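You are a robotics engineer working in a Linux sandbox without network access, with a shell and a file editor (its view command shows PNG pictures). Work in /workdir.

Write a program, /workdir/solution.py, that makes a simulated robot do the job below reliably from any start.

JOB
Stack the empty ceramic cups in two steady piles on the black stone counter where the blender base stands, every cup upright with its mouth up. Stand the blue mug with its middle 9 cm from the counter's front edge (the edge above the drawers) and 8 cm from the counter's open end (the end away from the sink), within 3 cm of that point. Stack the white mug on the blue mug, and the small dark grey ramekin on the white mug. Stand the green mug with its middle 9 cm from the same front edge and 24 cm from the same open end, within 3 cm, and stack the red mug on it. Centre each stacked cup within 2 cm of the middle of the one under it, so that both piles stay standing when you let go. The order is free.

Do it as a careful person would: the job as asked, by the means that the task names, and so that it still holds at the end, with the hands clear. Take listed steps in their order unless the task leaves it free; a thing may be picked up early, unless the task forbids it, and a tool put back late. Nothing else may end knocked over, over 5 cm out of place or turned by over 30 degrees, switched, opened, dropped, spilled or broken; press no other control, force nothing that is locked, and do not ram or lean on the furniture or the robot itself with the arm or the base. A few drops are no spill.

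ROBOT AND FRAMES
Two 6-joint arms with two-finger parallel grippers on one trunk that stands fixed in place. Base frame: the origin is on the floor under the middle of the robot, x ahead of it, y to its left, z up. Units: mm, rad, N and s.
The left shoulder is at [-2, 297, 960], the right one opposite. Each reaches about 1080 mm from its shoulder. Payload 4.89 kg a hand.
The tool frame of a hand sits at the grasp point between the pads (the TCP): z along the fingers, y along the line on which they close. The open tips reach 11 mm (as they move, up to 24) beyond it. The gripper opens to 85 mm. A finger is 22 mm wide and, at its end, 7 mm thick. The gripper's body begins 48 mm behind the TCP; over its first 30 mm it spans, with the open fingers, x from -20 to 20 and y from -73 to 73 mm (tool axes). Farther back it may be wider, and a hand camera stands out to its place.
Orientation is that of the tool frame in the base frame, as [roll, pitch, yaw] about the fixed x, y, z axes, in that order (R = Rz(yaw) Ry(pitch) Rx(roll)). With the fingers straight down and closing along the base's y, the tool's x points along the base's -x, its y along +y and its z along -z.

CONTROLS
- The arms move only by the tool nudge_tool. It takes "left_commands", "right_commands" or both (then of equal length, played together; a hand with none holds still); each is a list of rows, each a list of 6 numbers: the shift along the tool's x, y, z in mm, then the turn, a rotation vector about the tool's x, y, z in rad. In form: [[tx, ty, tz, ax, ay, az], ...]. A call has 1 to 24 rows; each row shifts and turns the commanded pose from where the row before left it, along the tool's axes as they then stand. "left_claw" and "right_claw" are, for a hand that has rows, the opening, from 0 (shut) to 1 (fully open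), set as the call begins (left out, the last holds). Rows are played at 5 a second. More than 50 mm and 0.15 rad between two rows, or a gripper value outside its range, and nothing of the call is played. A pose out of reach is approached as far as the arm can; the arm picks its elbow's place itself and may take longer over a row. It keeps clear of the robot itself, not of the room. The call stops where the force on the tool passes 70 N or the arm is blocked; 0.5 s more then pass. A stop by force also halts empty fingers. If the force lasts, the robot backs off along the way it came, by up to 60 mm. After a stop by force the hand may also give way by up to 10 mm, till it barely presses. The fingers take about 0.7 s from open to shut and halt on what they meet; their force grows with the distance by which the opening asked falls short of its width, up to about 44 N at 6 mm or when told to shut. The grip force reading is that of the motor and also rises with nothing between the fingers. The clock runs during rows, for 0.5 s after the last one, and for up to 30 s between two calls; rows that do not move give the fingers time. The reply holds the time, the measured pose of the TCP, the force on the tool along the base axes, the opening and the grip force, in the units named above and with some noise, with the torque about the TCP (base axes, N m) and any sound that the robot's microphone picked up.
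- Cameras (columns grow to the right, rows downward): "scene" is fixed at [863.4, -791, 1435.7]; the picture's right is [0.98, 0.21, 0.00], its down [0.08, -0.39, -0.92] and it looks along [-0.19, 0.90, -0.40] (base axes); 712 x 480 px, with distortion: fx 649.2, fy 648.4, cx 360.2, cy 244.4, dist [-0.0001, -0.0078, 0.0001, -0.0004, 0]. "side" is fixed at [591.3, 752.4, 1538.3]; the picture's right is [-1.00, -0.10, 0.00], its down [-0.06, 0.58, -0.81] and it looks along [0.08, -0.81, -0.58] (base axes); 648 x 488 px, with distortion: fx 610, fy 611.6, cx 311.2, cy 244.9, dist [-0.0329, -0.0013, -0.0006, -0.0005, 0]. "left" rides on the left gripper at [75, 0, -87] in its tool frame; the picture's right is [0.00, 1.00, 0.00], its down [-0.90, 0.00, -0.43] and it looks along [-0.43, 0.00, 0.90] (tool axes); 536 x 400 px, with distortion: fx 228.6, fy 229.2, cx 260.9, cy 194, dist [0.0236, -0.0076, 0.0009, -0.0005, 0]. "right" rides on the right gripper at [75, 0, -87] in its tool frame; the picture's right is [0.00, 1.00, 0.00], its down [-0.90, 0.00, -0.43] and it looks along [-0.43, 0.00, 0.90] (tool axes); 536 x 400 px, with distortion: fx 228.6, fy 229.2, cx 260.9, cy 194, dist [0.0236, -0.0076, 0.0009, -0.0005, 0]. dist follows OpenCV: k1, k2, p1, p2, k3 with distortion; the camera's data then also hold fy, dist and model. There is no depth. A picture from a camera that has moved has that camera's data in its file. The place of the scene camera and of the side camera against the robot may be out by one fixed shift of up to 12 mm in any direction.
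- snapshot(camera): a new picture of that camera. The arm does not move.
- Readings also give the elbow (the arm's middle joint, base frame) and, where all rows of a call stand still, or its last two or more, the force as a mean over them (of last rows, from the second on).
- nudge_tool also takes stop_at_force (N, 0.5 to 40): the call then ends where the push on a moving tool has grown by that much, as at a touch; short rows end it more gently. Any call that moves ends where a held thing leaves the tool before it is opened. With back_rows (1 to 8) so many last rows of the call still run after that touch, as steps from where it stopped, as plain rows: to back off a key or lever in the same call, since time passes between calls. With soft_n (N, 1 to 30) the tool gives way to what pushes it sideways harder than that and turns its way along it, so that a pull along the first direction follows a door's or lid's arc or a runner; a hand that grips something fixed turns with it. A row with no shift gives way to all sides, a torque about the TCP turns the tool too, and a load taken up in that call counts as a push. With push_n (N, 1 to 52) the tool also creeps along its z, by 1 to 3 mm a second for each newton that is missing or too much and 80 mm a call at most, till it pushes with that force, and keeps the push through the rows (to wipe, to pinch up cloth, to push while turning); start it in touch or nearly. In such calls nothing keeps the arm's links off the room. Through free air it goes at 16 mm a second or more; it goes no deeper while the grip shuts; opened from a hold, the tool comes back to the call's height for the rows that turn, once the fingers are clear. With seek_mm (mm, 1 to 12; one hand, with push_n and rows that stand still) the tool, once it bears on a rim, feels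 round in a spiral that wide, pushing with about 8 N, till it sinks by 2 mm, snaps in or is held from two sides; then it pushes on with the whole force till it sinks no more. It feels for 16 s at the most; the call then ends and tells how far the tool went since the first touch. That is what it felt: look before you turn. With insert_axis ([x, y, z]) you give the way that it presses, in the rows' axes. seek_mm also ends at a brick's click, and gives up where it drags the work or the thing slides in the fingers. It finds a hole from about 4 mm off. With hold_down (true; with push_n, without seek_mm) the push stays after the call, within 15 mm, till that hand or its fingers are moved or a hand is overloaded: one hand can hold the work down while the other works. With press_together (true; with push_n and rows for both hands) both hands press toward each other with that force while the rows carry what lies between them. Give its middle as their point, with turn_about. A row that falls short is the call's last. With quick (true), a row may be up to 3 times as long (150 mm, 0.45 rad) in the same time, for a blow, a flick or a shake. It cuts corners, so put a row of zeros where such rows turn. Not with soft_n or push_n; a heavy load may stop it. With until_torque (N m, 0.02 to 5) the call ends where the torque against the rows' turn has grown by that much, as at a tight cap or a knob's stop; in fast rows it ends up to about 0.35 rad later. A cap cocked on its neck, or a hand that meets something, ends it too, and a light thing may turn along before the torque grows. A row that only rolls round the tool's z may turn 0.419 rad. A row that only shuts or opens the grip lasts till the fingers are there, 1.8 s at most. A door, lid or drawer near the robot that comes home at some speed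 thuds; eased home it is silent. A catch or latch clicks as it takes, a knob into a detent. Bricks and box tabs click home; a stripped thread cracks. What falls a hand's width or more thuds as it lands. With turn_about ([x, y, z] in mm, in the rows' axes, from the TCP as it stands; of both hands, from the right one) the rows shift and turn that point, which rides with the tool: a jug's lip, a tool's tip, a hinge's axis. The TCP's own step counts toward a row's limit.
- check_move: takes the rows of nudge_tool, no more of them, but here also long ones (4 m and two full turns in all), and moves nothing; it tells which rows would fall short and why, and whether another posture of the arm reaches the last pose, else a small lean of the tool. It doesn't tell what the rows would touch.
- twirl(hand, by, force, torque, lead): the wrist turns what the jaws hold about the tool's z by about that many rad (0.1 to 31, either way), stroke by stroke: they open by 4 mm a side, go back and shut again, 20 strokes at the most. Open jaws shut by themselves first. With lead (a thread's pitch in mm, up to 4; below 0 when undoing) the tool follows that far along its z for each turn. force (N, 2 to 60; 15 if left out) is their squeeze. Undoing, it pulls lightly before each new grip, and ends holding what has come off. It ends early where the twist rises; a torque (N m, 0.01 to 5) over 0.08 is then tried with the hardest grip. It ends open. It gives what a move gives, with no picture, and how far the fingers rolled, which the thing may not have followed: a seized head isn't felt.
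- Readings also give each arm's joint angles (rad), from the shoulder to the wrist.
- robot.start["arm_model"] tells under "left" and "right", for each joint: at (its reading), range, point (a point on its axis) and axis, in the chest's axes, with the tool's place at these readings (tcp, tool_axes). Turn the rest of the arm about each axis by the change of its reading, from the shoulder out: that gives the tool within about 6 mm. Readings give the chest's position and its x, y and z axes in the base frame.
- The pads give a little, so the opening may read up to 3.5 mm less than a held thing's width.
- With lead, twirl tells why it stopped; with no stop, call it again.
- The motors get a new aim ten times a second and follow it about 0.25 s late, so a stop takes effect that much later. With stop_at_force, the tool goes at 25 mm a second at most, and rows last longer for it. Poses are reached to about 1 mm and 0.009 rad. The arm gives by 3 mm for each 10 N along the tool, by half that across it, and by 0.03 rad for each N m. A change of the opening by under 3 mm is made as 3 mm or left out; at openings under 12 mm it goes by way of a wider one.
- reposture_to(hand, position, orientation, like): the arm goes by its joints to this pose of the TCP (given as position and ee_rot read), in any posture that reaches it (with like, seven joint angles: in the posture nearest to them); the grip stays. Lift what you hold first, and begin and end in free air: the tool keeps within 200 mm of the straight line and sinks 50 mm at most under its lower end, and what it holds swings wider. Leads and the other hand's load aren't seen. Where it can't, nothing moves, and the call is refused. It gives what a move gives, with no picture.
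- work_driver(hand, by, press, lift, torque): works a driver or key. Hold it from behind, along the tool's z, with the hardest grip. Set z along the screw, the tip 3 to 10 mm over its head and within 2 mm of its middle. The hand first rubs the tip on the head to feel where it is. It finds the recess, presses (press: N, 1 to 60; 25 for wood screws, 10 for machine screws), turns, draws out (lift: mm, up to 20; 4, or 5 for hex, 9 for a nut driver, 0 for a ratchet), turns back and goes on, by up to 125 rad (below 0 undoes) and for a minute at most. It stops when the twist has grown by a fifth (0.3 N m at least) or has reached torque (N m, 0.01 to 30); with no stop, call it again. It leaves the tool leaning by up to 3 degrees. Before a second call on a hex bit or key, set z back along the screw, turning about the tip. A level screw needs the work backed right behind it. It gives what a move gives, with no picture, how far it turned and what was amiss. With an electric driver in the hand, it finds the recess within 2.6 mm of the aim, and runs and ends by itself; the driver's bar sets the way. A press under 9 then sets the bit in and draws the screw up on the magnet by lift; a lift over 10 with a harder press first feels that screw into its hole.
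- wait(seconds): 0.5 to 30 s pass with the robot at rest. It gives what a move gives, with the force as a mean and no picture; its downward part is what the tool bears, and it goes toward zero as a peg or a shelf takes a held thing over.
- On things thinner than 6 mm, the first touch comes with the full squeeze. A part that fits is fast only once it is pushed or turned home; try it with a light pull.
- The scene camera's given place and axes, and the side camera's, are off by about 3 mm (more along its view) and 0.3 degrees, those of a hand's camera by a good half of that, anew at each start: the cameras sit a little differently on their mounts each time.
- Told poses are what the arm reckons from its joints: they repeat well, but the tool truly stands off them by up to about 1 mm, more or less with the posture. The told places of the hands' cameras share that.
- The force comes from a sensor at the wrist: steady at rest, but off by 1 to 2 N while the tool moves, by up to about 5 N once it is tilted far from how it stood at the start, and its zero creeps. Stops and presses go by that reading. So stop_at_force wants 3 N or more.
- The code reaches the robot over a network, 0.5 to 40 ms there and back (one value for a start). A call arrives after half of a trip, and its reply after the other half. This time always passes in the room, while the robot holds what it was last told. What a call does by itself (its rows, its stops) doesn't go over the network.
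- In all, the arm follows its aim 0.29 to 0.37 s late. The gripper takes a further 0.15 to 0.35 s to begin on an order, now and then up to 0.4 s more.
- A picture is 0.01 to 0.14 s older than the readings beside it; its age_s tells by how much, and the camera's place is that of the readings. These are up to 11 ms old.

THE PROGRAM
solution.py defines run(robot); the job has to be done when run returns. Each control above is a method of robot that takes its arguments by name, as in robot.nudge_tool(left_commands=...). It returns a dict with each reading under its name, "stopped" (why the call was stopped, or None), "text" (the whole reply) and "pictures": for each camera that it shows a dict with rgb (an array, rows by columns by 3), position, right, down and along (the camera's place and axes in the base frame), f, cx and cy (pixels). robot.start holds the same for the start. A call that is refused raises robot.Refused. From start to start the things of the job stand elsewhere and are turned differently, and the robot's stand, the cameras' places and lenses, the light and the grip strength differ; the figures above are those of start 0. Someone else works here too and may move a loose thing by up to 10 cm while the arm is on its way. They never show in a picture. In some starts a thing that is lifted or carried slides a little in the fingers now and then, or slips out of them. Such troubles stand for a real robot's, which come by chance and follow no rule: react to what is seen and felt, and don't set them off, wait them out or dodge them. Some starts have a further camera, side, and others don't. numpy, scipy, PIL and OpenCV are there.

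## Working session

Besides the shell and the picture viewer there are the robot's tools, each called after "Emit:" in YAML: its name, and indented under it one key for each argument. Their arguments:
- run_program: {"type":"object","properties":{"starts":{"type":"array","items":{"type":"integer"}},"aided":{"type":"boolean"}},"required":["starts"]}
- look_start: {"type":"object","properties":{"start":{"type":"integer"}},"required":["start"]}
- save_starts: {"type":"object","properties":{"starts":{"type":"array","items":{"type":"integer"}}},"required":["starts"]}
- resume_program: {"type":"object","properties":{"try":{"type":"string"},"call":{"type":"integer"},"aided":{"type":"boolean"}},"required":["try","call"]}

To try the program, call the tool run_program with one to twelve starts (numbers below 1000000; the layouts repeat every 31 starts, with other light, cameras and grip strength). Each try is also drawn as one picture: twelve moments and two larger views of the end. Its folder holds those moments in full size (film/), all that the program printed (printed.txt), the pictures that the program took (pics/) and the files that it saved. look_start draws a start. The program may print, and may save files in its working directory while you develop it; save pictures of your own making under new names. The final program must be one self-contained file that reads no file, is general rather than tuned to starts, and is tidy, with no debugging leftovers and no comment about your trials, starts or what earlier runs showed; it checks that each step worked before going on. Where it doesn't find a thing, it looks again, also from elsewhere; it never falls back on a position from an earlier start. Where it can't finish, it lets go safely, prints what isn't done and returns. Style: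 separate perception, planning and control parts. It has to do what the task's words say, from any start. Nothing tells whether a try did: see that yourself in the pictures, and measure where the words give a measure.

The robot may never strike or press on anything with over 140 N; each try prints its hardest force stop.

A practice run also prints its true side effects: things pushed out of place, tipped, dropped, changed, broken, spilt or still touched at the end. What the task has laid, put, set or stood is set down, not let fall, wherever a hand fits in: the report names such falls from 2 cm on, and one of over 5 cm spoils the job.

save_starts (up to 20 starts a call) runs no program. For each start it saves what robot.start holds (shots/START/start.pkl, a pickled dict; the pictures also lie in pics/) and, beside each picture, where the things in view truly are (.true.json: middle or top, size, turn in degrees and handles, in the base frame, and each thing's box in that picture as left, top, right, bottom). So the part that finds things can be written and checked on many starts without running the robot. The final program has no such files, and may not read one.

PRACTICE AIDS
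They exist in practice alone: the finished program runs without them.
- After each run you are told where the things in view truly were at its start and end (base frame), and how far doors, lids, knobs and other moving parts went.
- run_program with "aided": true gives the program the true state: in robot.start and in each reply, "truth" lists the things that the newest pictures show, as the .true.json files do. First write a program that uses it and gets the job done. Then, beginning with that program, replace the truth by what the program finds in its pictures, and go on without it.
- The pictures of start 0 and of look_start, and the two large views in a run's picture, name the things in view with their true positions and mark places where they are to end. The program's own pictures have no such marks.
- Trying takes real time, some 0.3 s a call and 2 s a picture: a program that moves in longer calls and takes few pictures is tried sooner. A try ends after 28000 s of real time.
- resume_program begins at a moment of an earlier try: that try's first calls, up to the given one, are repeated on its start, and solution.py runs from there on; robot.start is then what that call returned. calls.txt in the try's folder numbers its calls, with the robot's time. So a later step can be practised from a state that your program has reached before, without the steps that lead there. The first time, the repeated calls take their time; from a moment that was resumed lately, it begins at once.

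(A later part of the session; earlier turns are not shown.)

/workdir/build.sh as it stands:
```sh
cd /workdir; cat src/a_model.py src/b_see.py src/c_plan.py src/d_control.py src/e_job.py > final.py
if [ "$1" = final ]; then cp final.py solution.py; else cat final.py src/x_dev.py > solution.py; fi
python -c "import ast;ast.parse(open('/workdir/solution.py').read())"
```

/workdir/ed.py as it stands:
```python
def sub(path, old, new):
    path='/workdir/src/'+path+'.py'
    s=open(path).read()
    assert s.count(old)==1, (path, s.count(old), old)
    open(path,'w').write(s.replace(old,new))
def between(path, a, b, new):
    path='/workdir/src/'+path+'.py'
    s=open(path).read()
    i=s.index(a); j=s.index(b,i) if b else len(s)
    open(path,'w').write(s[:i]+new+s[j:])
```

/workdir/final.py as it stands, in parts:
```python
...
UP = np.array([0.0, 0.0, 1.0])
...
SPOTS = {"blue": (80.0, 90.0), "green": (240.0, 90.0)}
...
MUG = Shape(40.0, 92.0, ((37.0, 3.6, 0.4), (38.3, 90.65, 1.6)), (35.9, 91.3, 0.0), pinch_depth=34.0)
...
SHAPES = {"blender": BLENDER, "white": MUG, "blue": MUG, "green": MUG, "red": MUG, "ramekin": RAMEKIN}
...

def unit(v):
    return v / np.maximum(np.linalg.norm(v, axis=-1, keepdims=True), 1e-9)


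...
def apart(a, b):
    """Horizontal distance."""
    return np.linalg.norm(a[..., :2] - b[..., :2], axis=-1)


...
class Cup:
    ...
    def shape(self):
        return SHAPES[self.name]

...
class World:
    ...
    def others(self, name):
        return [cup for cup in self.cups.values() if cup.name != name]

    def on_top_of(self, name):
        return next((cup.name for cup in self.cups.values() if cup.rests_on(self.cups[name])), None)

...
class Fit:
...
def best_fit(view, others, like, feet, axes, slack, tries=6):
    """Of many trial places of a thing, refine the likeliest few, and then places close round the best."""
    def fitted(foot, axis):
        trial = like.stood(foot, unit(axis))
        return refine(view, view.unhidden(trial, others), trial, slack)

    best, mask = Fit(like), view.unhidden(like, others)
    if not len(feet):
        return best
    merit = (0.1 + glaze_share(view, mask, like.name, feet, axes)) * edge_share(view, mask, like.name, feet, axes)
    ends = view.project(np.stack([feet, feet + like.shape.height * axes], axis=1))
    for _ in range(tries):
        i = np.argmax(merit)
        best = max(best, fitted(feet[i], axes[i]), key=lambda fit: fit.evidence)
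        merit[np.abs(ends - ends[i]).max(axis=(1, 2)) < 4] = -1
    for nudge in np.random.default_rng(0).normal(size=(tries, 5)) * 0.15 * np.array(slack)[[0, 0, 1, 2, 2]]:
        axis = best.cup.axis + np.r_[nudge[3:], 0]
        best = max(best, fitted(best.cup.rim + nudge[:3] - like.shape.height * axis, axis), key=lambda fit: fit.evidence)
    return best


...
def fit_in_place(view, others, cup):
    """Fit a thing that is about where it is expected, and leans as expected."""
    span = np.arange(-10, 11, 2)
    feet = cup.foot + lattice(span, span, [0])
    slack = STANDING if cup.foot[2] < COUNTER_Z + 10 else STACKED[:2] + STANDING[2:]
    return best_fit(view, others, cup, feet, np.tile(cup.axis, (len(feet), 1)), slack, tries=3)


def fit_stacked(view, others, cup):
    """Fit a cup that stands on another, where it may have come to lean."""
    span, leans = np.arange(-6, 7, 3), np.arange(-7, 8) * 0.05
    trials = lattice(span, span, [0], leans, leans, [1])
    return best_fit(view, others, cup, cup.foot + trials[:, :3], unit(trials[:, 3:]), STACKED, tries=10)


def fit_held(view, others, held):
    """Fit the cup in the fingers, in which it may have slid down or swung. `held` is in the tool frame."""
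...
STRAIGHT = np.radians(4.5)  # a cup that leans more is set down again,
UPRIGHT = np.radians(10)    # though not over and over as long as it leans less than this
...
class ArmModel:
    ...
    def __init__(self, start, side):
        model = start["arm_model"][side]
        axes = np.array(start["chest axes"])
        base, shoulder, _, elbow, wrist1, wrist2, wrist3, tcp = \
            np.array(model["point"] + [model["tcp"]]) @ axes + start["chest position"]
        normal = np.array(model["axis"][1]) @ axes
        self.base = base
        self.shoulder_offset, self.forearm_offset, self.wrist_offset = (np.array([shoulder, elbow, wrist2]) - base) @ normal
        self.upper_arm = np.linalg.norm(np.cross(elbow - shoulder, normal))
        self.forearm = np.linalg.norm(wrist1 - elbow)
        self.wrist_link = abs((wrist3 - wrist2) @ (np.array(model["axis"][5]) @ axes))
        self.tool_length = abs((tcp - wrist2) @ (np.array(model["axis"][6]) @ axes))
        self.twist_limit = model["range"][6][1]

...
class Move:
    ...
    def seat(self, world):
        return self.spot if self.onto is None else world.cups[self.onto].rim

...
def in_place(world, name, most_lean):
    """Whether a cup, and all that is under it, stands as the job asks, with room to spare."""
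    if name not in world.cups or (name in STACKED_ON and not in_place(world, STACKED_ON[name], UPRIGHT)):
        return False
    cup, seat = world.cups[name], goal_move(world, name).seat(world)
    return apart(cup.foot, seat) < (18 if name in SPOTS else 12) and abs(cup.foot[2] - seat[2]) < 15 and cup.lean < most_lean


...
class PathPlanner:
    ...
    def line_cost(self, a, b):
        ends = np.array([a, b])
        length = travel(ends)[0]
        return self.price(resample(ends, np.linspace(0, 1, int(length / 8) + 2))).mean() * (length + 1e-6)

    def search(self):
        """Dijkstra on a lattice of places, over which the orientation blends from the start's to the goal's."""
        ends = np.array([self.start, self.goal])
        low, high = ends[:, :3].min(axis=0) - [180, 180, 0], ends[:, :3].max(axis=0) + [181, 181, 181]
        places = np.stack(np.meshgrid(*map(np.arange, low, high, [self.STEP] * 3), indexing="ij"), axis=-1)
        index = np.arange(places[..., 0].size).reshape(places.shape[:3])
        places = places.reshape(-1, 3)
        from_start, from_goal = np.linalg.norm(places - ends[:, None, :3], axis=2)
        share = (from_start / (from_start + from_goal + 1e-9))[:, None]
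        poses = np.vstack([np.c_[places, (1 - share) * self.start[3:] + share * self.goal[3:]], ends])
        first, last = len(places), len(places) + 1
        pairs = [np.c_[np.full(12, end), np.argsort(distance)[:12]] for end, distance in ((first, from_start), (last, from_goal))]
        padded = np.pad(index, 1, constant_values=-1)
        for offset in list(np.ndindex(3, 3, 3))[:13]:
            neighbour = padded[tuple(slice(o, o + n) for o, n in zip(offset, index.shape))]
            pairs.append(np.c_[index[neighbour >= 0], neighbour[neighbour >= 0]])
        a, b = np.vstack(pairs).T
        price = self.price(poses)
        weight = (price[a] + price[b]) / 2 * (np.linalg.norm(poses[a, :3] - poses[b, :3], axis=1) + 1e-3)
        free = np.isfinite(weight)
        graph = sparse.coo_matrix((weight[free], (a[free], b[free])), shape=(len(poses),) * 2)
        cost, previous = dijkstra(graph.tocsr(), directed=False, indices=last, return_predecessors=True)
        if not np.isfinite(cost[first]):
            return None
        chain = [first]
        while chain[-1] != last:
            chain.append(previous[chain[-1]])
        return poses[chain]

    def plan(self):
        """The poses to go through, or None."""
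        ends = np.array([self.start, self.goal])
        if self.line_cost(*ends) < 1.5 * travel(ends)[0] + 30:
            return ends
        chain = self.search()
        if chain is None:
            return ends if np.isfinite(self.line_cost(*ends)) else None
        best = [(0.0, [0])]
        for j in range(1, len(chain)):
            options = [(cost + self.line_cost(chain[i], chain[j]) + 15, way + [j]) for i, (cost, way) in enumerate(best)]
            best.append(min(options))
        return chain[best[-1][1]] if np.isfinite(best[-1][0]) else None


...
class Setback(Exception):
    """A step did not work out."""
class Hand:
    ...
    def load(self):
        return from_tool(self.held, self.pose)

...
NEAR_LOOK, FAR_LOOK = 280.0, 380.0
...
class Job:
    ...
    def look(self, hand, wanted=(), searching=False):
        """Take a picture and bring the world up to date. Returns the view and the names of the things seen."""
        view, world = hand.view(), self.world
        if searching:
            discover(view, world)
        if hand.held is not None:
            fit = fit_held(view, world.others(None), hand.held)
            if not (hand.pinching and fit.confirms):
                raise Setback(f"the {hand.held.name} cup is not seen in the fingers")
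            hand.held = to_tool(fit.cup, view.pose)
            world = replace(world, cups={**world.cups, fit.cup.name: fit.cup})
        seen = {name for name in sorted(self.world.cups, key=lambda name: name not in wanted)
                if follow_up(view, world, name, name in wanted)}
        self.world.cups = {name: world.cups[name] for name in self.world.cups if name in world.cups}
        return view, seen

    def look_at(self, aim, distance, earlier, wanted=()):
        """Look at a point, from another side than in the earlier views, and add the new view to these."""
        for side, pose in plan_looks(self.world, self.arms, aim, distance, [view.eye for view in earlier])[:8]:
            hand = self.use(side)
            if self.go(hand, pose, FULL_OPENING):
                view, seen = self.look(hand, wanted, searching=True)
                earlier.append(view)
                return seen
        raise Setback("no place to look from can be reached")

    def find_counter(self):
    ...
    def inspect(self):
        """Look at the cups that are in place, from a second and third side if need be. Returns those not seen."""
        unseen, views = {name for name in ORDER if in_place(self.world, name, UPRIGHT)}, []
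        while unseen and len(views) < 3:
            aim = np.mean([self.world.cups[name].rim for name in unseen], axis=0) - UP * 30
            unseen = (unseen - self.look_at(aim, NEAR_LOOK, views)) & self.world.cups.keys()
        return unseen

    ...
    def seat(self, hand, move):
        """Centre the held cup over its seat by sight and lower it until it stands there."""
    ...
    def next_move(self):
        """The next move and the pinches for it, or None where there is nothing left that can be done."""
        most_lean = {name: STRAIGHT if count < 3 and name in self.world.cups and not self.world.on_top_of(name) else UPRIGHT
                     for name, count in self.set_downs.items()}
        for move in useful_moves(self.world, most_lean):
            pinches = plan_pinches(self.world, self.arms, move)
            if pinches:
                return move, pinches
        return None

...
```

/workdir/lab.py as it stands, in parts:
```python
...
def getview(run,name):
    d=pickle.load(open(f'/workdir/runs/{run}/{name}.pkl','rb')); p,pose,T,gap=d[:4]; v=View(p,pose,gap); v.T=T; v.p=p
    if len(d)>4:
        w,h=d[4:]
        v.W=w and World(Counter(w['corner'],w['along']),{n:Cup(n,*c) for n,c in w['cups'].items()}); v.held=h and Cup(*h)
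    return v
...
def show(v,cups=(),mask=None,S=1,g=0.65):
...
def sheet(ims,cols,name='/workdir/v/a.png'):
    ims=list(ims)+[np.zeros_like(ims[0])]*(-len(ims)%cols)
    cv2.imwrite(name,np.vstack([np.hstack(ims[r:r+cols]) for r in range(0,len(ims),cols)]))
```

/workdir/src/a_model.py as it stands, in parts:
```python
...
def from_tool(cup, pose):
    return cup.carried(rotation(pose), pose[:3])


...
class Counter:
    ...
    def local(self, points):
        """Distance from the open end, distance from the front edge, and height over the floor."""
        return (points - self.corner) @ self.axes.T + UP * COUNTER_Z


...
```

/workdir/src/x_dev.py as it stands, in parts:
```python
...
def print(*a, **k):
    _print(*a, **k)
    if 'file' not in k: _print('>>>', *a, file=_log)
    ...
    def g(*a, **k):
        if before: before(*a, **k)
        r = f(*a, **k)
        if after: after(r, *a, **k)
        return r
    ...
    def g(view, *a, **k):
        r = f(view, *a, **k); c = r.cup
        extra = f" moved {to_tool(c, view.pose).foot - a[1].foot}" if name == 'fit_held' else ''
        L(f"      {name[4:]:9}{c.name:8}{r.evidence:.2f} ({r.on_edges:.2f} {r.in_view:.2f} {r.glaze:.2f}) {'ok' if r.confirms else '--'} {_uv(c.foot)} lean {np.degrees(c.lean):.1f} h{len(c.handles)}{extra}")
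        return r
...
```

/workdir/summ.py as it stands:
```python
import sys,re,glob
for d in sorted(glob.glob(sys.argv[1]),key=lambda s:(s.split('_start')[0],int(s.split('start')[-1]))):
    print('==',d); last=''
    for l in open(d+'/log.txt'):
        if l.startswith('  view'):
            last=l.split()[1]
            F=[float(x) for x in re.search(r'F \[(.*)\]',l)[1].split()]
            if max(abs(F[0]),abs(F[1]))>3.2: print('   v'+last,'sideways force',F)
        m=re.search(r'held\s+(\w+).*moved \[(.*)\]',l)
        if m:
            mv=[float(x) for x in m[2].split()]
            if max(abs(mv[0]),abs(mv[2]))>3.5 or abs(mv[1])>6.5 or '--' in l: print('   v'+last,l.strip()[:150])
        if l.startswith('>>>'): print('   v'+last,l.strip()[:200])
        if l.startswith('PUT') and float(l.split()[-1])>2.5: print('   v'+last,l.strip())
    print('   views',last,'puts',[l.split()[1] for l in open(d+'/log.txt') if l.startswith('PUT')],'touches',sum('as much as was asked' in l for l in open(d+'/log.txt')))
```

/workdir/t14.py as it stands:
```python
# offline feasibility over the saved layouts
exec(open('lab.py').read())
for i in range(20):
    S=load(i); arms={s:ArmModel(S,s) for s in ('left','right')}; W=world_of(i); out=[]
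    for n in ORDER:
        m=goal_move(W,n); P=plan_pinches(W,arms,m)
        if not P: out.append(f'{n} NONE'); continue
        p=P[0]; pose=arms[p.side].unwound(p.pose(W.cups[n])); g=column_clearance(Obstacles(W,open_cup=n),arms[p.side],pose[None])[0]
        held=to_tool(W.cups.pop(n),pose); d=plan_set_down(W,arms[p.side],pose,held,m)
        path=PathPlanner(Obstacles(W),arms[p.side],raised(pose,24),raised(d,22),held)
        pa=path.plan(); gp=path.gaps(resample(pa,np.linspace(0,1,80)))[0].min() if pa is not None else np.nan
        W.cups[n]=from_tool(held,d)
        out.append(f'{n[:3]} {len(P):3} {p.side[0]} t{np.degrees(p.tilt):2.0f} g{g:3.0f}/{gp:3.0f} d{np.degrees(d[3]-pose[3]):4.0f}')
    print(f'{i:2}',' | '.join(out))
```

```bash
cd /workdir && cat > e2.py <<'E'
from ed import *
import re
sub('a_model','''def unit(v):''','''def called(name):
    return f"the {name} mug" if SHAPES[name] is MUG else f"the {name}"


def unit(v):''')
sub('e_job','''            fit = fit_held(view, world.others(None), hand.held)
            if not (hand.pinching and fit.confirms):
''','''            fit = fit_held(view, world.others(None), hand.held)
            as_before = fit.on_edges > 0.45 and np.linalg.norm(fit.cup.foot - hand.load.foot) < 5
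            if not (hand.pinching and (fit.confirms or as_before)):
''')
sub('e_job','''        """Look at a point, from another side than in the earlier views, and add the new view to these."""''',
'''        """Look at a point, from another side than in the earlier views, and add the new view to these.

        Returns the names of the things seen: none, where no place to look from can be reached."""''')
sub('e_job','''        raise Setback("no place to look from can be reached")
''','''        return set()
''')
sub('e_job','''        while unseen and len(views) < 3:
            aim = np.mean([self.world.cups[name].rim for name in unseen], axis=0) - UP * 30
            unseen = (unseen - self.look_at(aim, NEAR_LOOK, views)) & self.world.cups.keys()
''','''        for distance in (NEAR_LOOK, NEAR_LOOK, FAR_LOOK):
            if unseen:
                aim = np.mean([self.world.cups[name].rim for name in unseen], axis=0) - UP * 30
                unseen = (unseen - self.look_at(aim, distance, views)) & self.world.cups.keys()
''')
p='/workdir/src/e_job.py'; s=open(p).read()
s=re.sub(r'the \{([a-z_.]+)\} cup',r'{called(\1)}',s)
open(p,'w').write(s)
E
python e2.py; grep -n called src/e_job.py; sh build.sh final; awk 'length>120{print FILENAME": "FNR": "length}' src/[a-e]_*.py; python -m pyflakes final.py 2>&1 | head
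```

```text
63:                raise Setback(f"{called(hand.held.name)} is not seen in the fingers")
138:            raise Setback(f"there is no way to {called(name)}")
145:            raise Setback(f"the fingers did not close on {called(name)}'s wall")
156:            raise Setback(f"{called(name)} is not where it was")
158:            raise Setback(f"{called(name)} has been moved")
165:            raise Setback(f"there is less room at {called(name)} than it seemed")
167:            raise Setback(f"the fingers met something on their way to {called(name)}")
173:            raise Setback(f"{called(move.onto)} is no longer in its place")
183:                raise Setback(f"there is no way for {called(move.name)}")
199:                raise Setback(f"{called(move.onto)} is not seen under {called(move.name)}")
225:        raise Setback(f"{called(move.name)} does not settle on its seat")
src/b_see.py: 324: 121
src/c_plan.py: 34: 124
src/c_plan.py: 197: 125
src/c_plan.py: 373: 130
src/c_plan.py: 401: 121
src/e_job.py: 266: 124
python3.13: No module named pyflakes
```

```bash
cd /workdir && cat > e3.py <<'E'
from ed import *
sub('b_see','''        axis = best.cup.axis + np.r_[nudge[3:], 0]
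        best = max(best, fitted(best.cup.rim + nudge[:3] - like.shape.height * axis, axis), key=lambda fit: fit.evidence)
''','''        axis = best.cup.axis + np.r_[nudge[3:], 0]
        foot = best.cup.rim + nudge[:3] - like.shape.height * axis
        best = max(best, fitted(foot, axis), key=lambda fit: fit.evidence)
''')
sub('c_plan','''        self.shoulder_offset, self.forearm_offset, self.wrist_offset = (np.array([shoulder, elbow, wrist2]) - base) @ normal
''','''        self.shoulder_offset, self.forearm_offset, self.wrist_offset = ([shoulder, elbow, wrist2] - base) @ normal
''')
sub('c_plan','''    return apart(cup.foot, seat) < (18 if name in SPOTS else 12) and abs(cup.foot[2] - seat[2]) < 15 and cup.lean < most_lean
''','''    centred = apart(cup.foot, seat) < (18 if name in SPOTS else 12)
    return centred and abs(cup.foot[2] - seat[2]) < 15 and cup.lean < most_lean
''')
sub('c_plan','''        pairs = [np.c_[np.full(12, end), np.argsort(distance)[:12]] for end, distance in ((first, from_start), (last, from_goal))]
''','''        pairs = [np.c_[np.full(12, end), np.argsort(distance)[:12]]
                 for end, distance in ((first, from_start), (last, from_goal))]
''')
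sub('c_plan','''            options = [(cost + self.line_cost(chain[i], chain[j]) + 15, way + [j]) for i, (cost, way) in enumerate(best)]
            best.append(min(options))
''','''            best.append(min((cost + self.line_cost(chain[i], chain[j]) + 15, way + [j])
                            for i, (cost, way) in enumerate(best)))
''')
sub('e_job','''        most_lean = {name: STRAIGHT if count < 3 and name in self.world.cups and not self.world.on_top_of(name) else UPRIGHT
                     for name, count in self.set_downs.items()}
''','''        most_lean = {name: STRAIGHT if self.set_downs[name] < 3 and not self.world.on_top_of(name) else UPRIGHT
                     for name in ORDER if name in self.world.cups}
''')
E
python e3.py; sh build.sh; awk 'length>120{print FILENAME": "FNR": "length}' src/[a-e]_*.py; python t14.py | head -2
cat > unused.py <<'E'
import ast,re
s=open('final.py').read(); t=ast.parse(s)
names=set()
for n in ast.walk(t):
    if isinstance(n,(ast.FunctionDef,ast.ClassDef)): names.add(n.name)
    elif isinstance(n,ast.Name) and isinstance(n.ctx,ast.Store): names.add(n.id)
    elif isinstance(n,ast.alias): names.add(n.asname or n.name)
    elif isinstance(n,ast.Attribute) and isinstance(n.ctx,ast.Store): names.add(n.attr)
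print([n for n in names if len(re.findall(r'\b'+re.escape(n)+r'\b',s))<2])
for f in ast.walk(t):
    if isinstance(f,ast.FunctionDef):
        st={n.id for n in ast.walk(f) if isinstance(n,ast.Name) and isinstance(n.ctx,ast.Store)}|{a.arg for a in f.args.args}
        ld={n.id for n in ast.walk(f) if isinstance(n,ast.Name) and isinstance(n.ctx,ast.Load)}
        if st-ld-{'_','self'}: print(f.name,st-ld-{'_'})
E
python unused.py
```

```text
 0 blu 185 r t20 g 29/ 25 d -30 | whi 323 r t20 g 29/ 22 d  -0 | gre  58 r t28 g 28/ 43 d  50 | red  67 r t35 g 28/ 22 d  -0 | ram  90 l t20 g 17/ 22 d   0
 1 blu 184 r t20 g 29/ 24 d   0 | whi 383 r t20 g 29/ 22 d  -0 | gre  44 l t35 g 20/ 40 d 120 | red 103 r t35 g 28/ 22 d  -0 | ram 102 l t20 g 17/ 22 d  -0
['__post_init__']
```

Emit:
run_program:
  starts: [48,49,44,32,34,36,38,40,42,46]

```text
start 48: the program ran to its end; ended at 341 s after 146 calls; force stops 0; side effects: none; picture: runs/010_start48/film.png
truly, at the start (base frame, mm): mug middle [745.0, -16.0, 960.0], turned 135.0 degrees; left counter top [686.0, 78.0, 914.0], turned -45.0 degrees; mug middle [686.0, -154.0, 960.0], turned 135.0 degrees; ramekin middle [735.0, 364.0, 932.0], turned -70.0 degrees; mug middle [895.0, -37.0, 960.0], turned -54.0 degrees; mug middle [831.0, 87.0, 960.0], turned 135.0 degrees; blender dial middle [530.0, 116.0, 977.0], turned to 0.0 degrees (shut 0.0, open 100.0); blender base middle [608.0, 156.0, 995.0], turned -63.0 degrees
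truly, at the end (base frame, mm): mug middle [454.0, 55.0, 960.0], turned 134.0 degrees; left counter top [686.0, 78.0, 914.0], turned -45.0 degrees; mug middle [455.0, 55.0, 1049.0], turned 132.0 degrees; ramekin middle [445.0, 44.0, 1113.0], turned -69.0 degrees; mug middle [573.0, -60.0, 960.0], turned 105.0 degrees; mug middle [569.0, -54.0, 1049.0], turned 130.0 degrees; blender dial middle [530.0, 116.0, 977.0], turned to 0.0 degrees (shut 0.0, open 100.0)
truly, parts that move: blender dial turns from 0 (shut) to 100 (open) degrees: 0 at the start, 0 to 0 on the way, 0 at the end; faucet spout turns from -70 (shut) to 70 (open) degrees: -42 at the start, -42 to -42 on the way, -42 at the end; corner chest top drawer slides from 0 (shut) to 420 (open) mm: 0 at the start, 0 to 0 on the way, 0 at the end; corner chest second drawer slides from 0 (shut) to 420 (open) mm: 0 at the start, 0 to 0 on the way, 0 at the end; right gym ring turns from -40 (shut) to 40 (open) degrees: 0 at the start, 0 to 0 on the way, 0 at the end
Done: both piles stand.

start 49: the program ran to its end; ended at 293 s after 127 calls; force stops 0; side effects: none; picture: runs/010_start49/film.png
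truly, at the start (base frame, mm): mug middle [694.0, -58.0, 960.0], turned -53.0 degrees; left counter top [651.0, 42.0, 914.0], turned -45.0 degrees; mug middle [655.0, -199.0, 960.0], turned 135.0 degrees; ramekin middle [687.0, 311.0, 932.0], turned 163.0 degrees; mug middle [861.0, -70.0, 960.0], turned -36.0 degrees; mug middle [844.0, 68.0, 960.0], turned 135.0 degrees; blender dial middle [495.0, 81.0, 977.0], turned to 0.0 degrees (shut 0.0, open 100.0); blender base middle [573.0, 120.0, 995.0], turned -63.0 degrees; blender base cord middle [842.0, 224.0, 1002.0]
truly, at the end (base frame, mm): mug middle [415.0, 19.0, 960.0], turned 127.0 degrees; left counter top [651.0, 42.0, 914.0], turned -45.0 degrees; mug middle [413.0, 21.0, 1049.0], turned 136.0 degrees; ramekin middle [401.0, 9.0, 1113.0], turned 165.0 degrees; mug middle [534.0, -94.0, 960.0], turned 109.0 degrees; mug middle [529.0, -89.0, 1049.0], turned 136.0 degrees
truly, parts that move: blender dial turns from 0 (shut) to 100 (open) degrees: 0 at the start, 0 to 0 on the way, 0 at the end; corner chest top drawer slides from 0 (shut) to 420 (open) mm: 0 at the start, 0 to 0 on the way, 0 at the end; faucet spout turns from -70 (shut) to 70 (open) degrees: -42 at the start, -42 to -42 on the way, -42 at the end; corner chest second drawer slides from 0 (shut) to 420 (open) mm: 0 at the start, 0 to 0 on the way, 0 at the end; right gym ring turns from -40 (shut) to 40 (open) degrees: 0 at the start, 0 to 0 on the way, 0 at the end
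Done: both piles stand.

start 44: the program ran to its end; ended at 315 s after 138 calls; force stops 0; side effects: none; picture: runs/010_start44/film.png
truly, at the start (base frame, mm): mug middle [714.0, -96.0, 960.0], turned -38.0 degrees; left counter top [651.0, 42.0, 914.0], turned -45.0 degrees; mug middle [632.0, -228.0, 960.0], turned 135.0 degrees; ramekin middle [701.0, 369.0, 932.0], turned 146.0 degrees; mug middle [879.0, -80.0, 960.0], turned 135.0 degrees; mug middle [818.0, 43.0, 960.0], turned 135.0 degrees; blender dial middle [495.0, 81.0, 977.0], turned to 0.0 degrees (shut 0.0, open 100.0); blender base middle [573.0, 120.0, 995.0], turned -63.0 degrees
truly, at the end (base frame, mm): mug middle [419.0, 24.0, 960.0], turned 137.0 degrees; left counter top [651.0, 42.0, 914.0], turned -45.0 degrees; mug middle [420.0, 23.0, 1049.0], turned 129.0 degrees; ramekin middle [409.0, 12.0, 1113.0], turned 146.0 degrees; mug middle [532.0, -91.0, 960.0], turned 128.0 degrees; mug middle [532.0, -90.0, 1049.0], turned 131.0 degrees
truly, parts that move: blender dial turns from 0 (shut) to 100 (open) degrees: 0 at the start, 0 to 0 on the way, 0 at the end; faucet spout turns from -70 (shut) to 70 (open) degrees: -42 at the start, -42 to -42 on the way, -42 at the end; corner chest top drawer slides from 0 (shut) to 420 (open) mm: 0 at the start, 0 to 0 on the way, 0 at the end; corner chest second drawer slides from 0 (shut) to 420 (open) mm: 0 at the start, 0 to 0 on the way, 0 at the end; right gym ring turns from -40 (shut) to 40 (open) degrees: 0 at the start, 0 to 0 on the way, 0 at the end
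Done: both piles stand.

start 32: the program ran to its end; ended at 327 s after 141 calls; force stops 0; side effects: none; picture: runs/010_start32/film.png
truly, at the start (base frame, mm): mug middle [745.0, -16.0, 960.0], turned 135.0 degrees; left counter top [686.0, 78.0, 914.0], turned -45.0 degrees; mug middle [694.0, -153.0, 960.0], turned 135.0 degrees; ramekin middle [703.0, 318.0, 932.0], turned -113.0 degrees; mug middle [915.0, -53.0, 960.0], turned -11.0 degrees; mug middle [871.0, 82.0, 960.0], turned 135.0 degrees; blender dial middle [530.0, 116.0, 977.0], turned to 0.0 degrees (shut 0.0, open 100.0); blender base middle [608.0, 156.0, 995.0], turned -63.0 degrees
truly, at the end (base frame, mm): mug middle [454.0, 58.0, 960.0], turned 129.0 degrees; left counter top [686.0, 78.0, 914.0], turned -45.0 degrees; mug middle [455.0, 58.0, 1049.0], turned 128.0 degrees; ramekin middle [444.0, 49.0, 1113.0], turned -109.0 degrees; mug middle [575.0, -61.0, 960.0], turned 98.0 degrees; mug middle [572.0, -55.0, 1049.0], turned 124.0 degrees
truly, parts that move: blender dial turns from 0 (shut) to 100 (open) degrees: 0 at the start, 0 to 0 on the way, 0 at the end; faucet spout turns from -70 (shut) to 70 (open) degrees: -42 at the start, -42 to -42 on the way, -42 at the end; corner chest top drawer slides from 0 (shut) to 420 (open) mm: 0 at the start, 0 to 0 on the way, 0 at the end; corner chest second drawer slides from 0 (shut) to 420 (open) mm: 0 at the start, 0 to 0 on the way, 0 at the end; right gym ring turns from -40 (shut) to 40 (open) degrees: 0 at the start, 0 to 0 on the way, 0 at the end
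Done: both piles stand.

start 34: the program ran to its end; ended at 373 s after 153 calls; force stops 0; side effects: none; picture: runs/010_start34/film.png
truly, at the start (base frame, mm): mug middle [745.0, -16.0, 960.0], turned 135.0 degrees; left counter top [686.0, 78.0, 914.0], turned -45.0 degrees; mug middle [663.0, -161.0, 960.0], turned 135.0 degrees; ramekin middle [697.0, 330.0, 932.0], turned -113.0 degrees; mug middle [903.0, -36.0, 960.0], turned -58.0 degrees; mug middle [882.0, 123.0, 960.0], turned 135.0 degrees; blender dial middle [530.0, 116.0, 977.0], turned to 0.0 degrees (shut 0.0, open 100.0); blender base middle [608.0, 156.0, 995.0], turned -63.0 degrees
truly, at the end (base frame, mm): mug middle [454.0, 56.0, 960.0], turned 131.0 degrees; left counter top [686.0, 78.0, 914.0], turned -45.0 degrees; mug middle [454.0, 56.0, 1049.0], turned 131.0 degrees; ramekin middle [444.0, 46.0, 1113.0], turned -108.0 degrees; mug middle [571.0, -66.0, 960.0], turned 89.0 degrees; mug middle [567.0, -57.0, 1049.0], turned 124.0 degrees
truly, parts that move: blender dial turns from 0 (shut) to 100 (open) degrees: 0 at the start, 0 to 0 on the way, 0 at the end; faucet spout turns from -70 (shut) to 70 (open) degrees: -42 at the start, -42 to -42 on the way, -42 at the end; right gym ring turns from -40 (shut) to 40 (open) degrees: 0 at the start, 0 to 0 on the way, 0 at the end; corner chest top drawer slides from 0 (shut) to 420 (open) mm: 0 at the start, 0 to 0 on the way, 0 at the end; corner chest second drawer slides from 0 (shut) to 420 (open) mm: 0 at the start, 0 to 0 on the way, 0 at the end
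Done: both piles stand.

start 36: the program ran to its end; ended at 405 s after 176 calls; force stops 0; side effects: none; picture: runs/010_start36/film.png
truly, at the start (base frame, mm): mug middle [780.0, -52.0, 960.0], turned 135.0 degrees; left counter top [721.0, 42.0, 914.0], turned -45.0 degrees; mug middle [719.0, -210.0, 960.0], turned 135.0 degrees; ramekin middle [747.0, 298.0, 932.0], turned -163.0 degrees; mug middle [937.0, -86.0, 960.0], turned 95.0 degrees; mug middle [914.0, 68.0, 960.0], turned 135.0 degrees; blender dial middle [566.0, 81.0, 977.0], turned to 0.0 degrees (shut 0.0, open 100.0); blender base middle [643.0, 120.0, 995.0], turned -63.0 degrees
truly, at the end (base frame, mm): mug middle [489.0, 26.0, 960.0], turned 133.0 degrees; left counter top [721.0, 42.0, 914.0], turned -45.0 degrees; mug middle [494.0, 15.0, 1049.0], turned 86.0 degrees; ramekin middle [479.0, 15.0, 1113.0], turned 129.0 degrees; mug middle [607.0, -93.0, 960.0], turned 114.0 degrees; mug middle [603.0, -88.0, 1049.0], turned 138.0 degrees
truly, parts that move: blender dial turns from 0 (shut) to 100 (open) degrees: 0 at the start, 0 to 0 on the way, 0 at the end; corner chest top drawer slides from 0 (shut) to 420 (open) mm: 0 at the start, 0 to 0 on the way, 0 at the end; corner chest second drawer slides from 0 (shut) to 420 (open) mm: 0 at the start, 0 to 0 on the way, 0 at the end; faucet spout turns from -70 (shut) to 70 (open) degrees: -42 at the start, -42 to -42 on the way, -42 at the end; right gym ring turns from -40 (shut) to 40 (open) degrees: 0 at the start, 0 to 0 on the way, 0 at the end
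Setback: the green mug has been moved.
Setback: the white mug is not seen under the ramekin.
Done: both piles stand.

start 38: the program ran to its end; ended at 313 s after 134 calls; force stops 0; side effects: none; picture: runs/010_start38/film.png
truly, at the start (base frame, mm): mug middle [797.0, 9.0, 960.0], turned 22.0 degrees; left counter top [721.0, 113.0, 914.0], turned -45.0 degrees; mug middle [702.0, -134.0, 960.0], turned 135.0 degrees; ramekin middle [759.0, 347.0, 932.0], turned 122.0 degrees; mug middle [950.0, -9.0, 960.0], turned 135.0 degrees; mug middle [914.0, 140.0, 960.0], turned 135.0 degrees; blender dial middle [566.0, 151.0, 977.0], turned to 0.0 degrees (shut 0.0, open 100.0); blender base middle [643.0, 191.0, 995.0], turned -63.0 degrees
truly, at the end (base frame, mm): mug middle [487.0, 94.0, 960.0], turned 144.0 degrees; left counter top [721.0, 113.0, 914.0], turned -45.0 degrees; mug middle [489.0, 93.0, 1049.0], turned 134.0 degrees; ramekin middle [480.0, 82.0, 1113.0], turned 123.0 degrees; mug middle [603.0, -23.0, 960.0], turned 129.0 degrees; mug middle [602.0, -22.0, 1049.0], turned 134.0 degrees; blender dial middle [566.0, 151.0, 977.0], turned to 0.0 degrees (shut 0.0, open 100.0)
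truly, parts that move: blender dial turns from 0 (shut) to 100 (open) degrees: 0 at the start, 0 to 0 on the way, 0 at the end; corner chest top drawer slides from 0 (shut) to 420 (open) mm: 0 at the start, 0 to 0 on the way, 0 at the end; corner chest second drawer slides from 0 (shut) to 420 (open) mm: 0 at the start, 0 to 0 on the way, 0 at the end; faucet spout turns from -70 (shut) to 70 (open) degrees: -42 at the start, -42 to -42 on the way, -42 at the end; right gym ring turns from -40 (shut) to 40 (open) degrees: 0 at the start, 0 to 0 on the way, 0 at the end
Setback: there is less room at the red mug than it seemed.
Done: both piles stand.

start 40: the program ran to its end; ended at 333 s after 139 calls; force stops 0; side effects: none; picture: runs/010_start40/film.png
truly, at the start (base frame, mm): mug middle [815.0, -16.0, 960.0], turned 135.0 degrees; left counter top [757.0, 78.0, 914.0], turned -45.0 degrees; mug middle [749.0, -142.0, 960.0], turned 135.0 degrees; ramekin middle [747.0, 332.0, 932.0], turned -55.0 degrees; mug middle [983.0, -30.0, 960.0], turned 169.0 degrees; mug middle [931.0, 91.0, 960.0], turned 135.0 degrees; blender dial middle [601.0, 116.0, 977.0], turned to 0.0 degrees (shut 0.0, open 100.0); blender base middle [679.0, 156.0, 995.0], turned -63.0 degrees
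truly, at the end (base frame, mm): mug middle [524.0, 58.0, 960.0], turned 132.0 degrees; left counter top [757.0, 78.0, 914.0], turned -45.0 degrees; mug middle [524.0, 59.0, 1049.0], turned 134.0 degrees; ramekin middle [515.0, 47.0, 1113.0], turned -55.0 degrees; mug middle [635.0, -52.0, 960.0], turned 154.0 degrees; mug middle [639.0, -54.0, 1048.0], turned 133.0 degrees
truly, parts that move: blender dial turns from 0 (shut) to 100 (open) degrees: 0 at the start, 0 to 0 on the way, 0 at the end; faucet spout turns from -70 (shut) to 70 (open) degrees: -42 at the start, -42 to -42 on the way, -42 at the end; corner chest top drawer slides from 0 (shut) to 420 (open) mm: 0 at the start, 0 to 0 on the way, 0 at the end; right gym ring turns from -40 (shut) to 40 (open) degrees: 0 at the start, 0 to 0 on the way, 0 at the end; corner chest second drawer slides from 0 (shut) to 420 (open) mm: 0 at the start, 0 to 0 on the way, 0 at the end
Done: both piles stand.

start 42: the program ran to its end; ended at 315 s after 136 calls; force stops 0; side effects: none; picture: runs/010_start42/film.png
truly, at the start (base frame, mm): mug middle [744.0, -69.0, 960.0], turned 170.0 degrees; left counter top [686.0, 7.0, 914.0], turned -45.0 degrees; mug middle [648.0, -243.0, 960.0], turned 135.0 degrees; ramekin middle [708.0, 258.0, 932.0], turned 34.0 degrees; mug middle [914.0, -115.0, 960.0], turned 135.0 degrees; mug middle [861.0, 30.0, 960.0], turned 135.0 degrees; blender dial middle [530.0, 45.0, 977.0], turned to 0.0 degrees (shut 0.0, open 100.0); blender base middle [608.0, 85.0, 995.0], turned -63.0 degrees
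truly, at the end (base frame, mm): mug middle [448.0, -13.0, 960.0], turned 162.0 degrees; left counter top [686.0, 7.0, 914.0], turned -45.0 degrees; mug middle [455.0, -16.0, 1049.0], turned 134.0 degrees; ramekin middle [446.0, -27.0, 1113.0], turned 37.0 degrees; mug middle [569.0, -127.0, 960.0], turned 132.0 degrees; mug middle [569.0, -128.0, 1049.0], turned 131.0 degrees
truly, parts that move: blender dial turns from 0 (shut) to 100 (open) degrees: 0 at the start, 0 to 0 on the way, 0 at the end; faucet spout turns from -70 (shut) to 70 (open) degrees: -42 at the start, -42 to -42 on the way, -42 at the end; right gym ring turns from -40 (shut) to 40 (open) degrees: 0 at the start, 0 to 0 on the way, 0 at the end; corner chest top drawer slides from 0 (shut) to 420 (open) mm: 0 at the start, 0 to 0 on the way, 0 at the end; corner chest second drawer slides from 0 (shut) to 420 (open) mm: 0 at the start, 0 to 0 on the way, 0 at the end
Setback: the green mug has been moved.
Done: both piles stand.

start 46: the program ran to its end; ended at 324 s after 138 calls; force stops 0; side effects: none; picture: runs/010_start46/film.png
truly, at the start (base frame, mm): mug middle [745.0, -16.0, 960.0], turned 135.0 degrees; left counter top [686.0, 78.0, 914.0], turned -45.0 degrees; mug middle [654.0, -176.0, 960.0], turned 135.0 degrees; ramekin middle [701.0, 360.0, 932.0], turned 75.0 degrees; mug middle [914.0, -45.0, 960.0], turned 135.0 degrees; mug middle [861.0, 85.0, 960.0], turned 135.0 degrees; blender base middle [608.0, 156.0, 995.0], turned -63.0 degrees; blender dial middle [530.0, 116.0, 977.0], turned to 0.0 degrees (shut 0.0, open 100.0); blender base cord middle [877.0, 259.0, 1002.0]
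truly, at the end (base frame, mm): mug middle [454.0, 57.0, 960.0], turned 132.0 degrees; left counter top [686.0, 78.0, 914.0], turned -45.0 degrees; mug middle [453.0, 57.0, 1049.0], turned 134.0 degrees; ramekin middle [444.0, 47.0, 1113.0], turned 75.0 degrees; mug middle [568.0, -56.0, 960.0], turned 132.0 degrees; mug middle [568.0, -56.0, 1049.0], turned 133.0 degrees; blender dial middle [530.0, 116.0, 977.0], turned to 0.0 degrees (shut 0.0, open 100.0)
truly, parts that move: blender dial turns from 0 (shut) to 100 (open) degrees: 0 at the start, 0 to 0 on the way, 0 at the end; faucet spout turns from -70 (shut) to 70 (open) degrees: -42 at the start, -42 to -42 on the way, -42 at the end; corner chest top drawer slides from 0 (shut) to 420 (open) mm: 0 at the start, 0 to 0 on the way, 0 at the end; corner chest second drawer slides from 0 (shut) to 420 (open) mm: 0 at the start, 0 to 0 on the way, 0 at the end; right gym ring turns from -40 (shut) to 40 (open) degrees: 0 at the start, 0 to 0 on the way, 0 at the end
Done: both piles stand.
```

```bash
cd /workdir && python summ.py 'runs/010_*'; grep -n -B25 -A12 "not seen under" runs/010_start36/log.txt | cut -c1-170
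```

```text
== runs/010_start32
   v5 sideways force [-1.2, 3.4, -1.4]
   v12 held     blue    0.37 (0.94 0.54 0.99) ok [195.6  85.4 934.9] lean 4.1 h1 moved [-5.4  0.4  2.8]
   v20 held     white   0.39 (0.95 0.55 0.99) ok [ 184.4   73.8 1035.5] lean 5.3 h2 moved [-7.3  0.5  4.1]
   v35 held     red     0.37 (0.90 0.57 1.00) ok [365.9 405.5 937.9] lean 1.2 h5 moved [-4.7  0.1  6.8]
   v50 >>> Done: both piles stand.
   views 50 puts ['blue', 'white', 'green', 'red', 'ramekin'] touches 5
== runs/010_start34
   v52 >>> Done: both piles stand.
   views 52 puts ['blue', 'white', 'green', 'red', 'ramekin'] touches 6
== runs/010_start36
   v22 >>> Setback: the green mug has been moved.
   v45 >>> Setback: the white mug is not seen under the ramekin.
   v65 >>> Done: both piles stand.
   views 65 puts ['blue', 'white', 'green', 'red', 'ramekin', 'white', 'ramekin'] touches 7
== runs/010_start38
   v29 >>> Setback: there is less room at the red mug than it seemed.
   v48 >>> Done: both piles stand.
   views 48 puts ['blue', 'white', 'green', 'red', 'ramekin'] touches 5
== runs/010_start40
   v41 PUT red [ 243.9   89.3 1004.7] lean 4.5
   v50 >>> Done: both piles stand.
   views 50 puts ['blue', 'white', 'green', 'red', 'ramekin'] touches 5
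== runs/010_start42
   v25 >>> Setback: the green mug has been moved.
   v51 >>> Done: both piles stand.
   views 51 puts ['blue', 'white', 'green', 'red', 'ramekin'] touches 5
== runs/010_start44
   v21 held     white   0.38 (0.93 0.57 0.99) ok [ 185.    85.3 1038.3] lean 2.7 h1 moved [-3.7  0.1  1.8]
   v28 held     green   0.32 (0.81 0.57 1.00) ok [484.6 344.6 938.3] lean 0.9 h7 moved [-3.7 -0.9  1.6]
   v49 >>> Done: both piles stand.
   views 49 puts ['blue', 'white', 'green', 'red', 'ramekin'] touches 5
== runs/010_start46
   v50 >>> Done: both piles stand.
   views 50 puts ['blue', 'white', 'green', 'red', 'ramekin'] touches 5
== runs/010_start48
   v31 held     green   0.15 (0.57 0.56 0.69) -- [238.9  90.2 912.5] lean 0.3 h2 moved [-0.1  0.   0.2]
   v50 >>> Done: both piles stand.
   views 50 puts ['blue', 'white', 'green', 'red', 'ramekin'] touches 5
== runs/010_start49
   v47 >>> Done: both piles stand.
   views 47 puts ['blue', 'white', 'green', 'red', 'ramekin'] touches 5
192-  view 40 left t=225.1 at [  33.4  508.2 1027.5] [ 0.2 20.  -0.1] open 50.5 F [-0.3  1.3  0.3]
193-      in_place ramekin 0.48 (0.73 1.00 0.92) ok [ 63.8 480.7 917.5] lean 0.1 h0
194-  view 41 left t=228.6 at [ 33.4 507.  987.5] [-0.3 20.  -0.1] open 50.5 F [-0.4  1.1  0.7]
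195-      in_place ramekin 0.40 (0.70 0.89 0.99) ok [ 64.3 480.4 916.9] lean 0.1 h0
196-  view 42 left t=231.8 at [ 33.3 506.5 954.5] [ 0.2 19.9 -0.1] open 50.5 F [0.1 0.9 0.2]
197-      in_place ramekin 0.33 (0.67 0.77 1.00) ok [ 64.  480.7 917.2] lean 0.2 h0
198-  view 43 left t=237.2 at [ 32.7 506.5 978.9] [ 0.1 19.9 -0. ] open 6.8 F [-0.2  1.1 -1.6]
199-      held     ramekin 0.29 (0.74 0.58 0.99) ok [ 59.2 481.8 940.7] lean 4.1 h0 moved [ 2.1  3.5 -0.9]
200-carry Move(name='ramekin', onto='white', spot=None) 
201-  view 44 left t=259.9 at [ 167.5  117.3 1185.4] [ 1.4 19.8 -3.5] open 6.8 F [ 0.2  0.5 -0.8]
202-      held     ramekin 0.22 (0.64 0.58 0.78) ok [ 195.8   91.  1148.9] lean 0.9 h0 moved [ 0.  -0.3  0.5]
203-      stacked  white   0.33 (0.86 0.63 0.70) ok [  86.2  100.  1005.6] lean 9.1 h2
204-      in_place blender 0.38 (0.67 0.92 0.87) ok [117.4 284.4 915. ] lean 0.2 h0
205-      in_place green   0.24 (0.90 0.38 0.98) ok [238.2  91.2 917.9] lean 0.3 h9
206-      in_place red     0.20 (0.87 0.32 0.97) ok [ 238.9   90.9 1007.1] lean 1.7 h7
207-seat Move(name='ramekin', onto='white', spot=None) 
208-  view 45 left t=265.1 at [  46.8  117.7 1154.7] [ 1.6 19.6 -4.1] open 6.8 F [ 0.3  0.7 -0.7]
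209-      held     ramekin 0.25 (0.67 0.58 0.98) ok [  75.6   90.3 1118.9] lean 0.5 h0 moved [ 0.1 -0.8 -0.4]
210-      in_place blender 0.03 (0.37 0.25 0.99) -- [118.1 275.1 915.2] lean 0.2 h0
211-      anywhere blender 0.04 (0.39 0.25 0.99) -- [119.4 279.3 913.8] lean 0.0 h0
212-      in_place blue    0.31 (0.79 0.58 0.98) ok [ 75.9  90.8 915.7] lean 0.4 h1
213-      in_place white   0.07 (0.39 0.50 0.99) -- [  87.4  102.9 1008.4] lean 9.1 h1
214-      anywhere white   0.12 (0.88 0.19 0.94) -- [154.7  92.  913.8] lean 0.0 h48
215-      in_place red     0.16 (0.81 0.32 0.70) ok [ 237.2   90.6 1007.6] lean 1.7 h7
216-      in_place white   0.07 (0.39 0.50 0.99) -- [  87.4  102.9 1008.4] lean 9.1 h1
217:>>> Setback: the white mug is not seen under the ramekin.
218-recover 
219-get_rid_of_load 
220-carry Move(name='ramekin', onto=None, spot=array([771.5, -63.7, 914. ])) 
221-  view 46 left t=280.3 at [ 405.6  203.2 1005.8] [-50.3  19.6  -3.7] open 6.8 F [-0.2  0.2  0. ]
222-      held     ramekin 0.23 (0.64 0.59 0.99) ok [402.1 163.5 969.2] lean 0.7 h0 moved [ 0.1 -0.3  0.6]
223-seat Move(name='ramekin', onto=None, spot=array([771.5, -63.7, 914. ])) 
224-  view 47 left t=284.4 at [354.1 283.1 972.1] [-65.1  19.3  -4.4] open 6.8 F [ 0.   0.4 -0.2]
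225-      held     ramekin 0.24 (0.65 0.59 0.99) ok [339.6 245.8 937.3] lean 0.4 h0 moved [ 0.1  0.1 -1.5]
226-   offset [0.24, 0.84, 23.32] lean 0.4
227-   steered [-0.16, -0.41, 5.74]
228-   stopped: stopped in row 5 (left hand): the force on the tool changed by as much as was asked; the commanded pose now lies on the row's line, as far along as th [35
229-  view 48 left t=288.7 at [354.6 282.  954.6] [-65.1  19.4  -4.4] open 6.8 F [0.9 0.3 2.2]
```

```bash
cd /workdir && cat > t20.py <<'E'
from lab import *
ims=[]
v=getview('010_start36','v044'); W=v.W; held=from_tool(v.held,v.pose)
O=W.others('white')+[held]
f=fit_stacked(v,O,W.cups['white']); g=fit_in_place(v,O,W.cups['white'])
print(f.evidence,f.on_edges,f.in_view,f.glaze,W.counter.local(f.cup.foot),np.degrees(f.cup.lean));print(g.evidence,g.on_edges,g.in_view,g.glaze,W.counter.local(g.cup.foot),np.degrees(g.cup.lean))
sheet([show(v,[f.cup],S=1.5,g=1),show(v,[g.cup],S=1.5,g=1)],2)
E
python t20.py; grep -n "white" runs/010_start36/log.txt | cut -c1-150 | sed -n '14,60p'
```

```text
0.3298517613792974 0.8635704092789728 0.6271929824561403 0.7000000000000001 [  86.21   99.97 1005.57] 9.088521962663487
0.2461983357102359 0.9173052533560265 0.43043478260869567 0.7000000000000001 [  76.23   90.29 1006.94] 0.47529693129788403
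100:PUT white [  79.6   90.3 1008.3] lean 0.5
200:carry Move(name='ramekin', onto='white', spot=None) 
203:      stacked  white   0.33 (0.86 0.63 0.70) ok [  86.2  100.  1005.6] lean 9.1 h2
207:seat Move(name='ramekin', onto='white', spot=None) 
213:      in_place white   0.07 (0.39 0.50 0.99) -- [  87.4  102.9 1008.4] lean 9.1 h1
214:      anywhere white   0.12 (0.88 0.19 0.94) -- [154.7  92.  913.8] lean 0.0 h48
216:      in_place white   0.07 (0.39 0.50 0.99) -- [  87.4  102.9 1008.4] lean 9.1 h1
217:>>> Setback: the white mug is not seen under the ramekin.
238:take white Pinch(side='right', heading=np.float64(0.5235987755982988), tilt=np.float64(0.3490658503988659), flank=1)
241:      stacked  white   0.69 (0.94 1.00 0.99) ok [  79.2   90.  1008.3] lean 0.4 h1
247:      stacked  white   0.55 (0.85 0.91 0.99) ok [  79.5   90.4 1008. ] lean 0.3 h1
253:      stacked  white   0.54 (0.95 0.77 0.99) ok [  79.6   90.3 1007.9] lean 0.4 h1
258:      held     white   0.39 (0.93 0.57 0.99) ok [  82.4   89.5 1031.5] lean 0.4 h5 moved [-0.2 -1.6 -0. ]
262:carry Move(name='white', onto='blue', spot=None) 
263:seat Move(name='white', onto='blue', spot=None) 
265:      held     white   0.40 (0.95 0.57 0.99) ok [  80.1   90.6 1033.2] lean 0.2 h5 moved [-0.5 -0.4  0.4]
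274:      held     white   0.39 (0.94 0.57 0.99) ok [  78.8   90.8 1008.1] lean 0.6 h5 moved [-0.4 -0.1 -0. ]
282:      stacked  white   0.68 (0.93 1.00 0.99) ok [  78.5   90.1 1008. ] lean 1.0 h5
287:PUT white [  78.5   90.1 1008. ] lean 1.0
299:carry Move(name='ramekin', onto='white', spot=None) 
302:      stacked  white   0.56 (0.97 0.78 0.98) ok [  81.6   92.  1008.2] lean 1.3 h1
306:seat Move(name='ramekin', onto='white', spot=None) 
312:      in_place white   0.32 (0.85 0.53 0.90) ok [  81.3   91.4 1008.1] lean 1.2 h2
313:      in_place white   0.32 (0.85 0.53 0.90) ok [  81.3   91.4 1008.1] lean 1.2 h2
322:      in_place white   0.25 (0.95 0.35 0.92) ok [  81.5   91.2 1008.8] lean 1.2 h2
323:      in_place white   0.25 (0.95 0.35 0.92) ok [  81.5   91.2 1008.8] lean 1.2 h2
331:      in_place white   0.20 (0.88 0.32 0.94) ok [  81.3   91.2 1008.3] lean 1.2 h2
341:      in_place white   0.25 (1.00 0.34 0.99) ok [  80.5   89.8 1008.8] lean 1.2 h2
```

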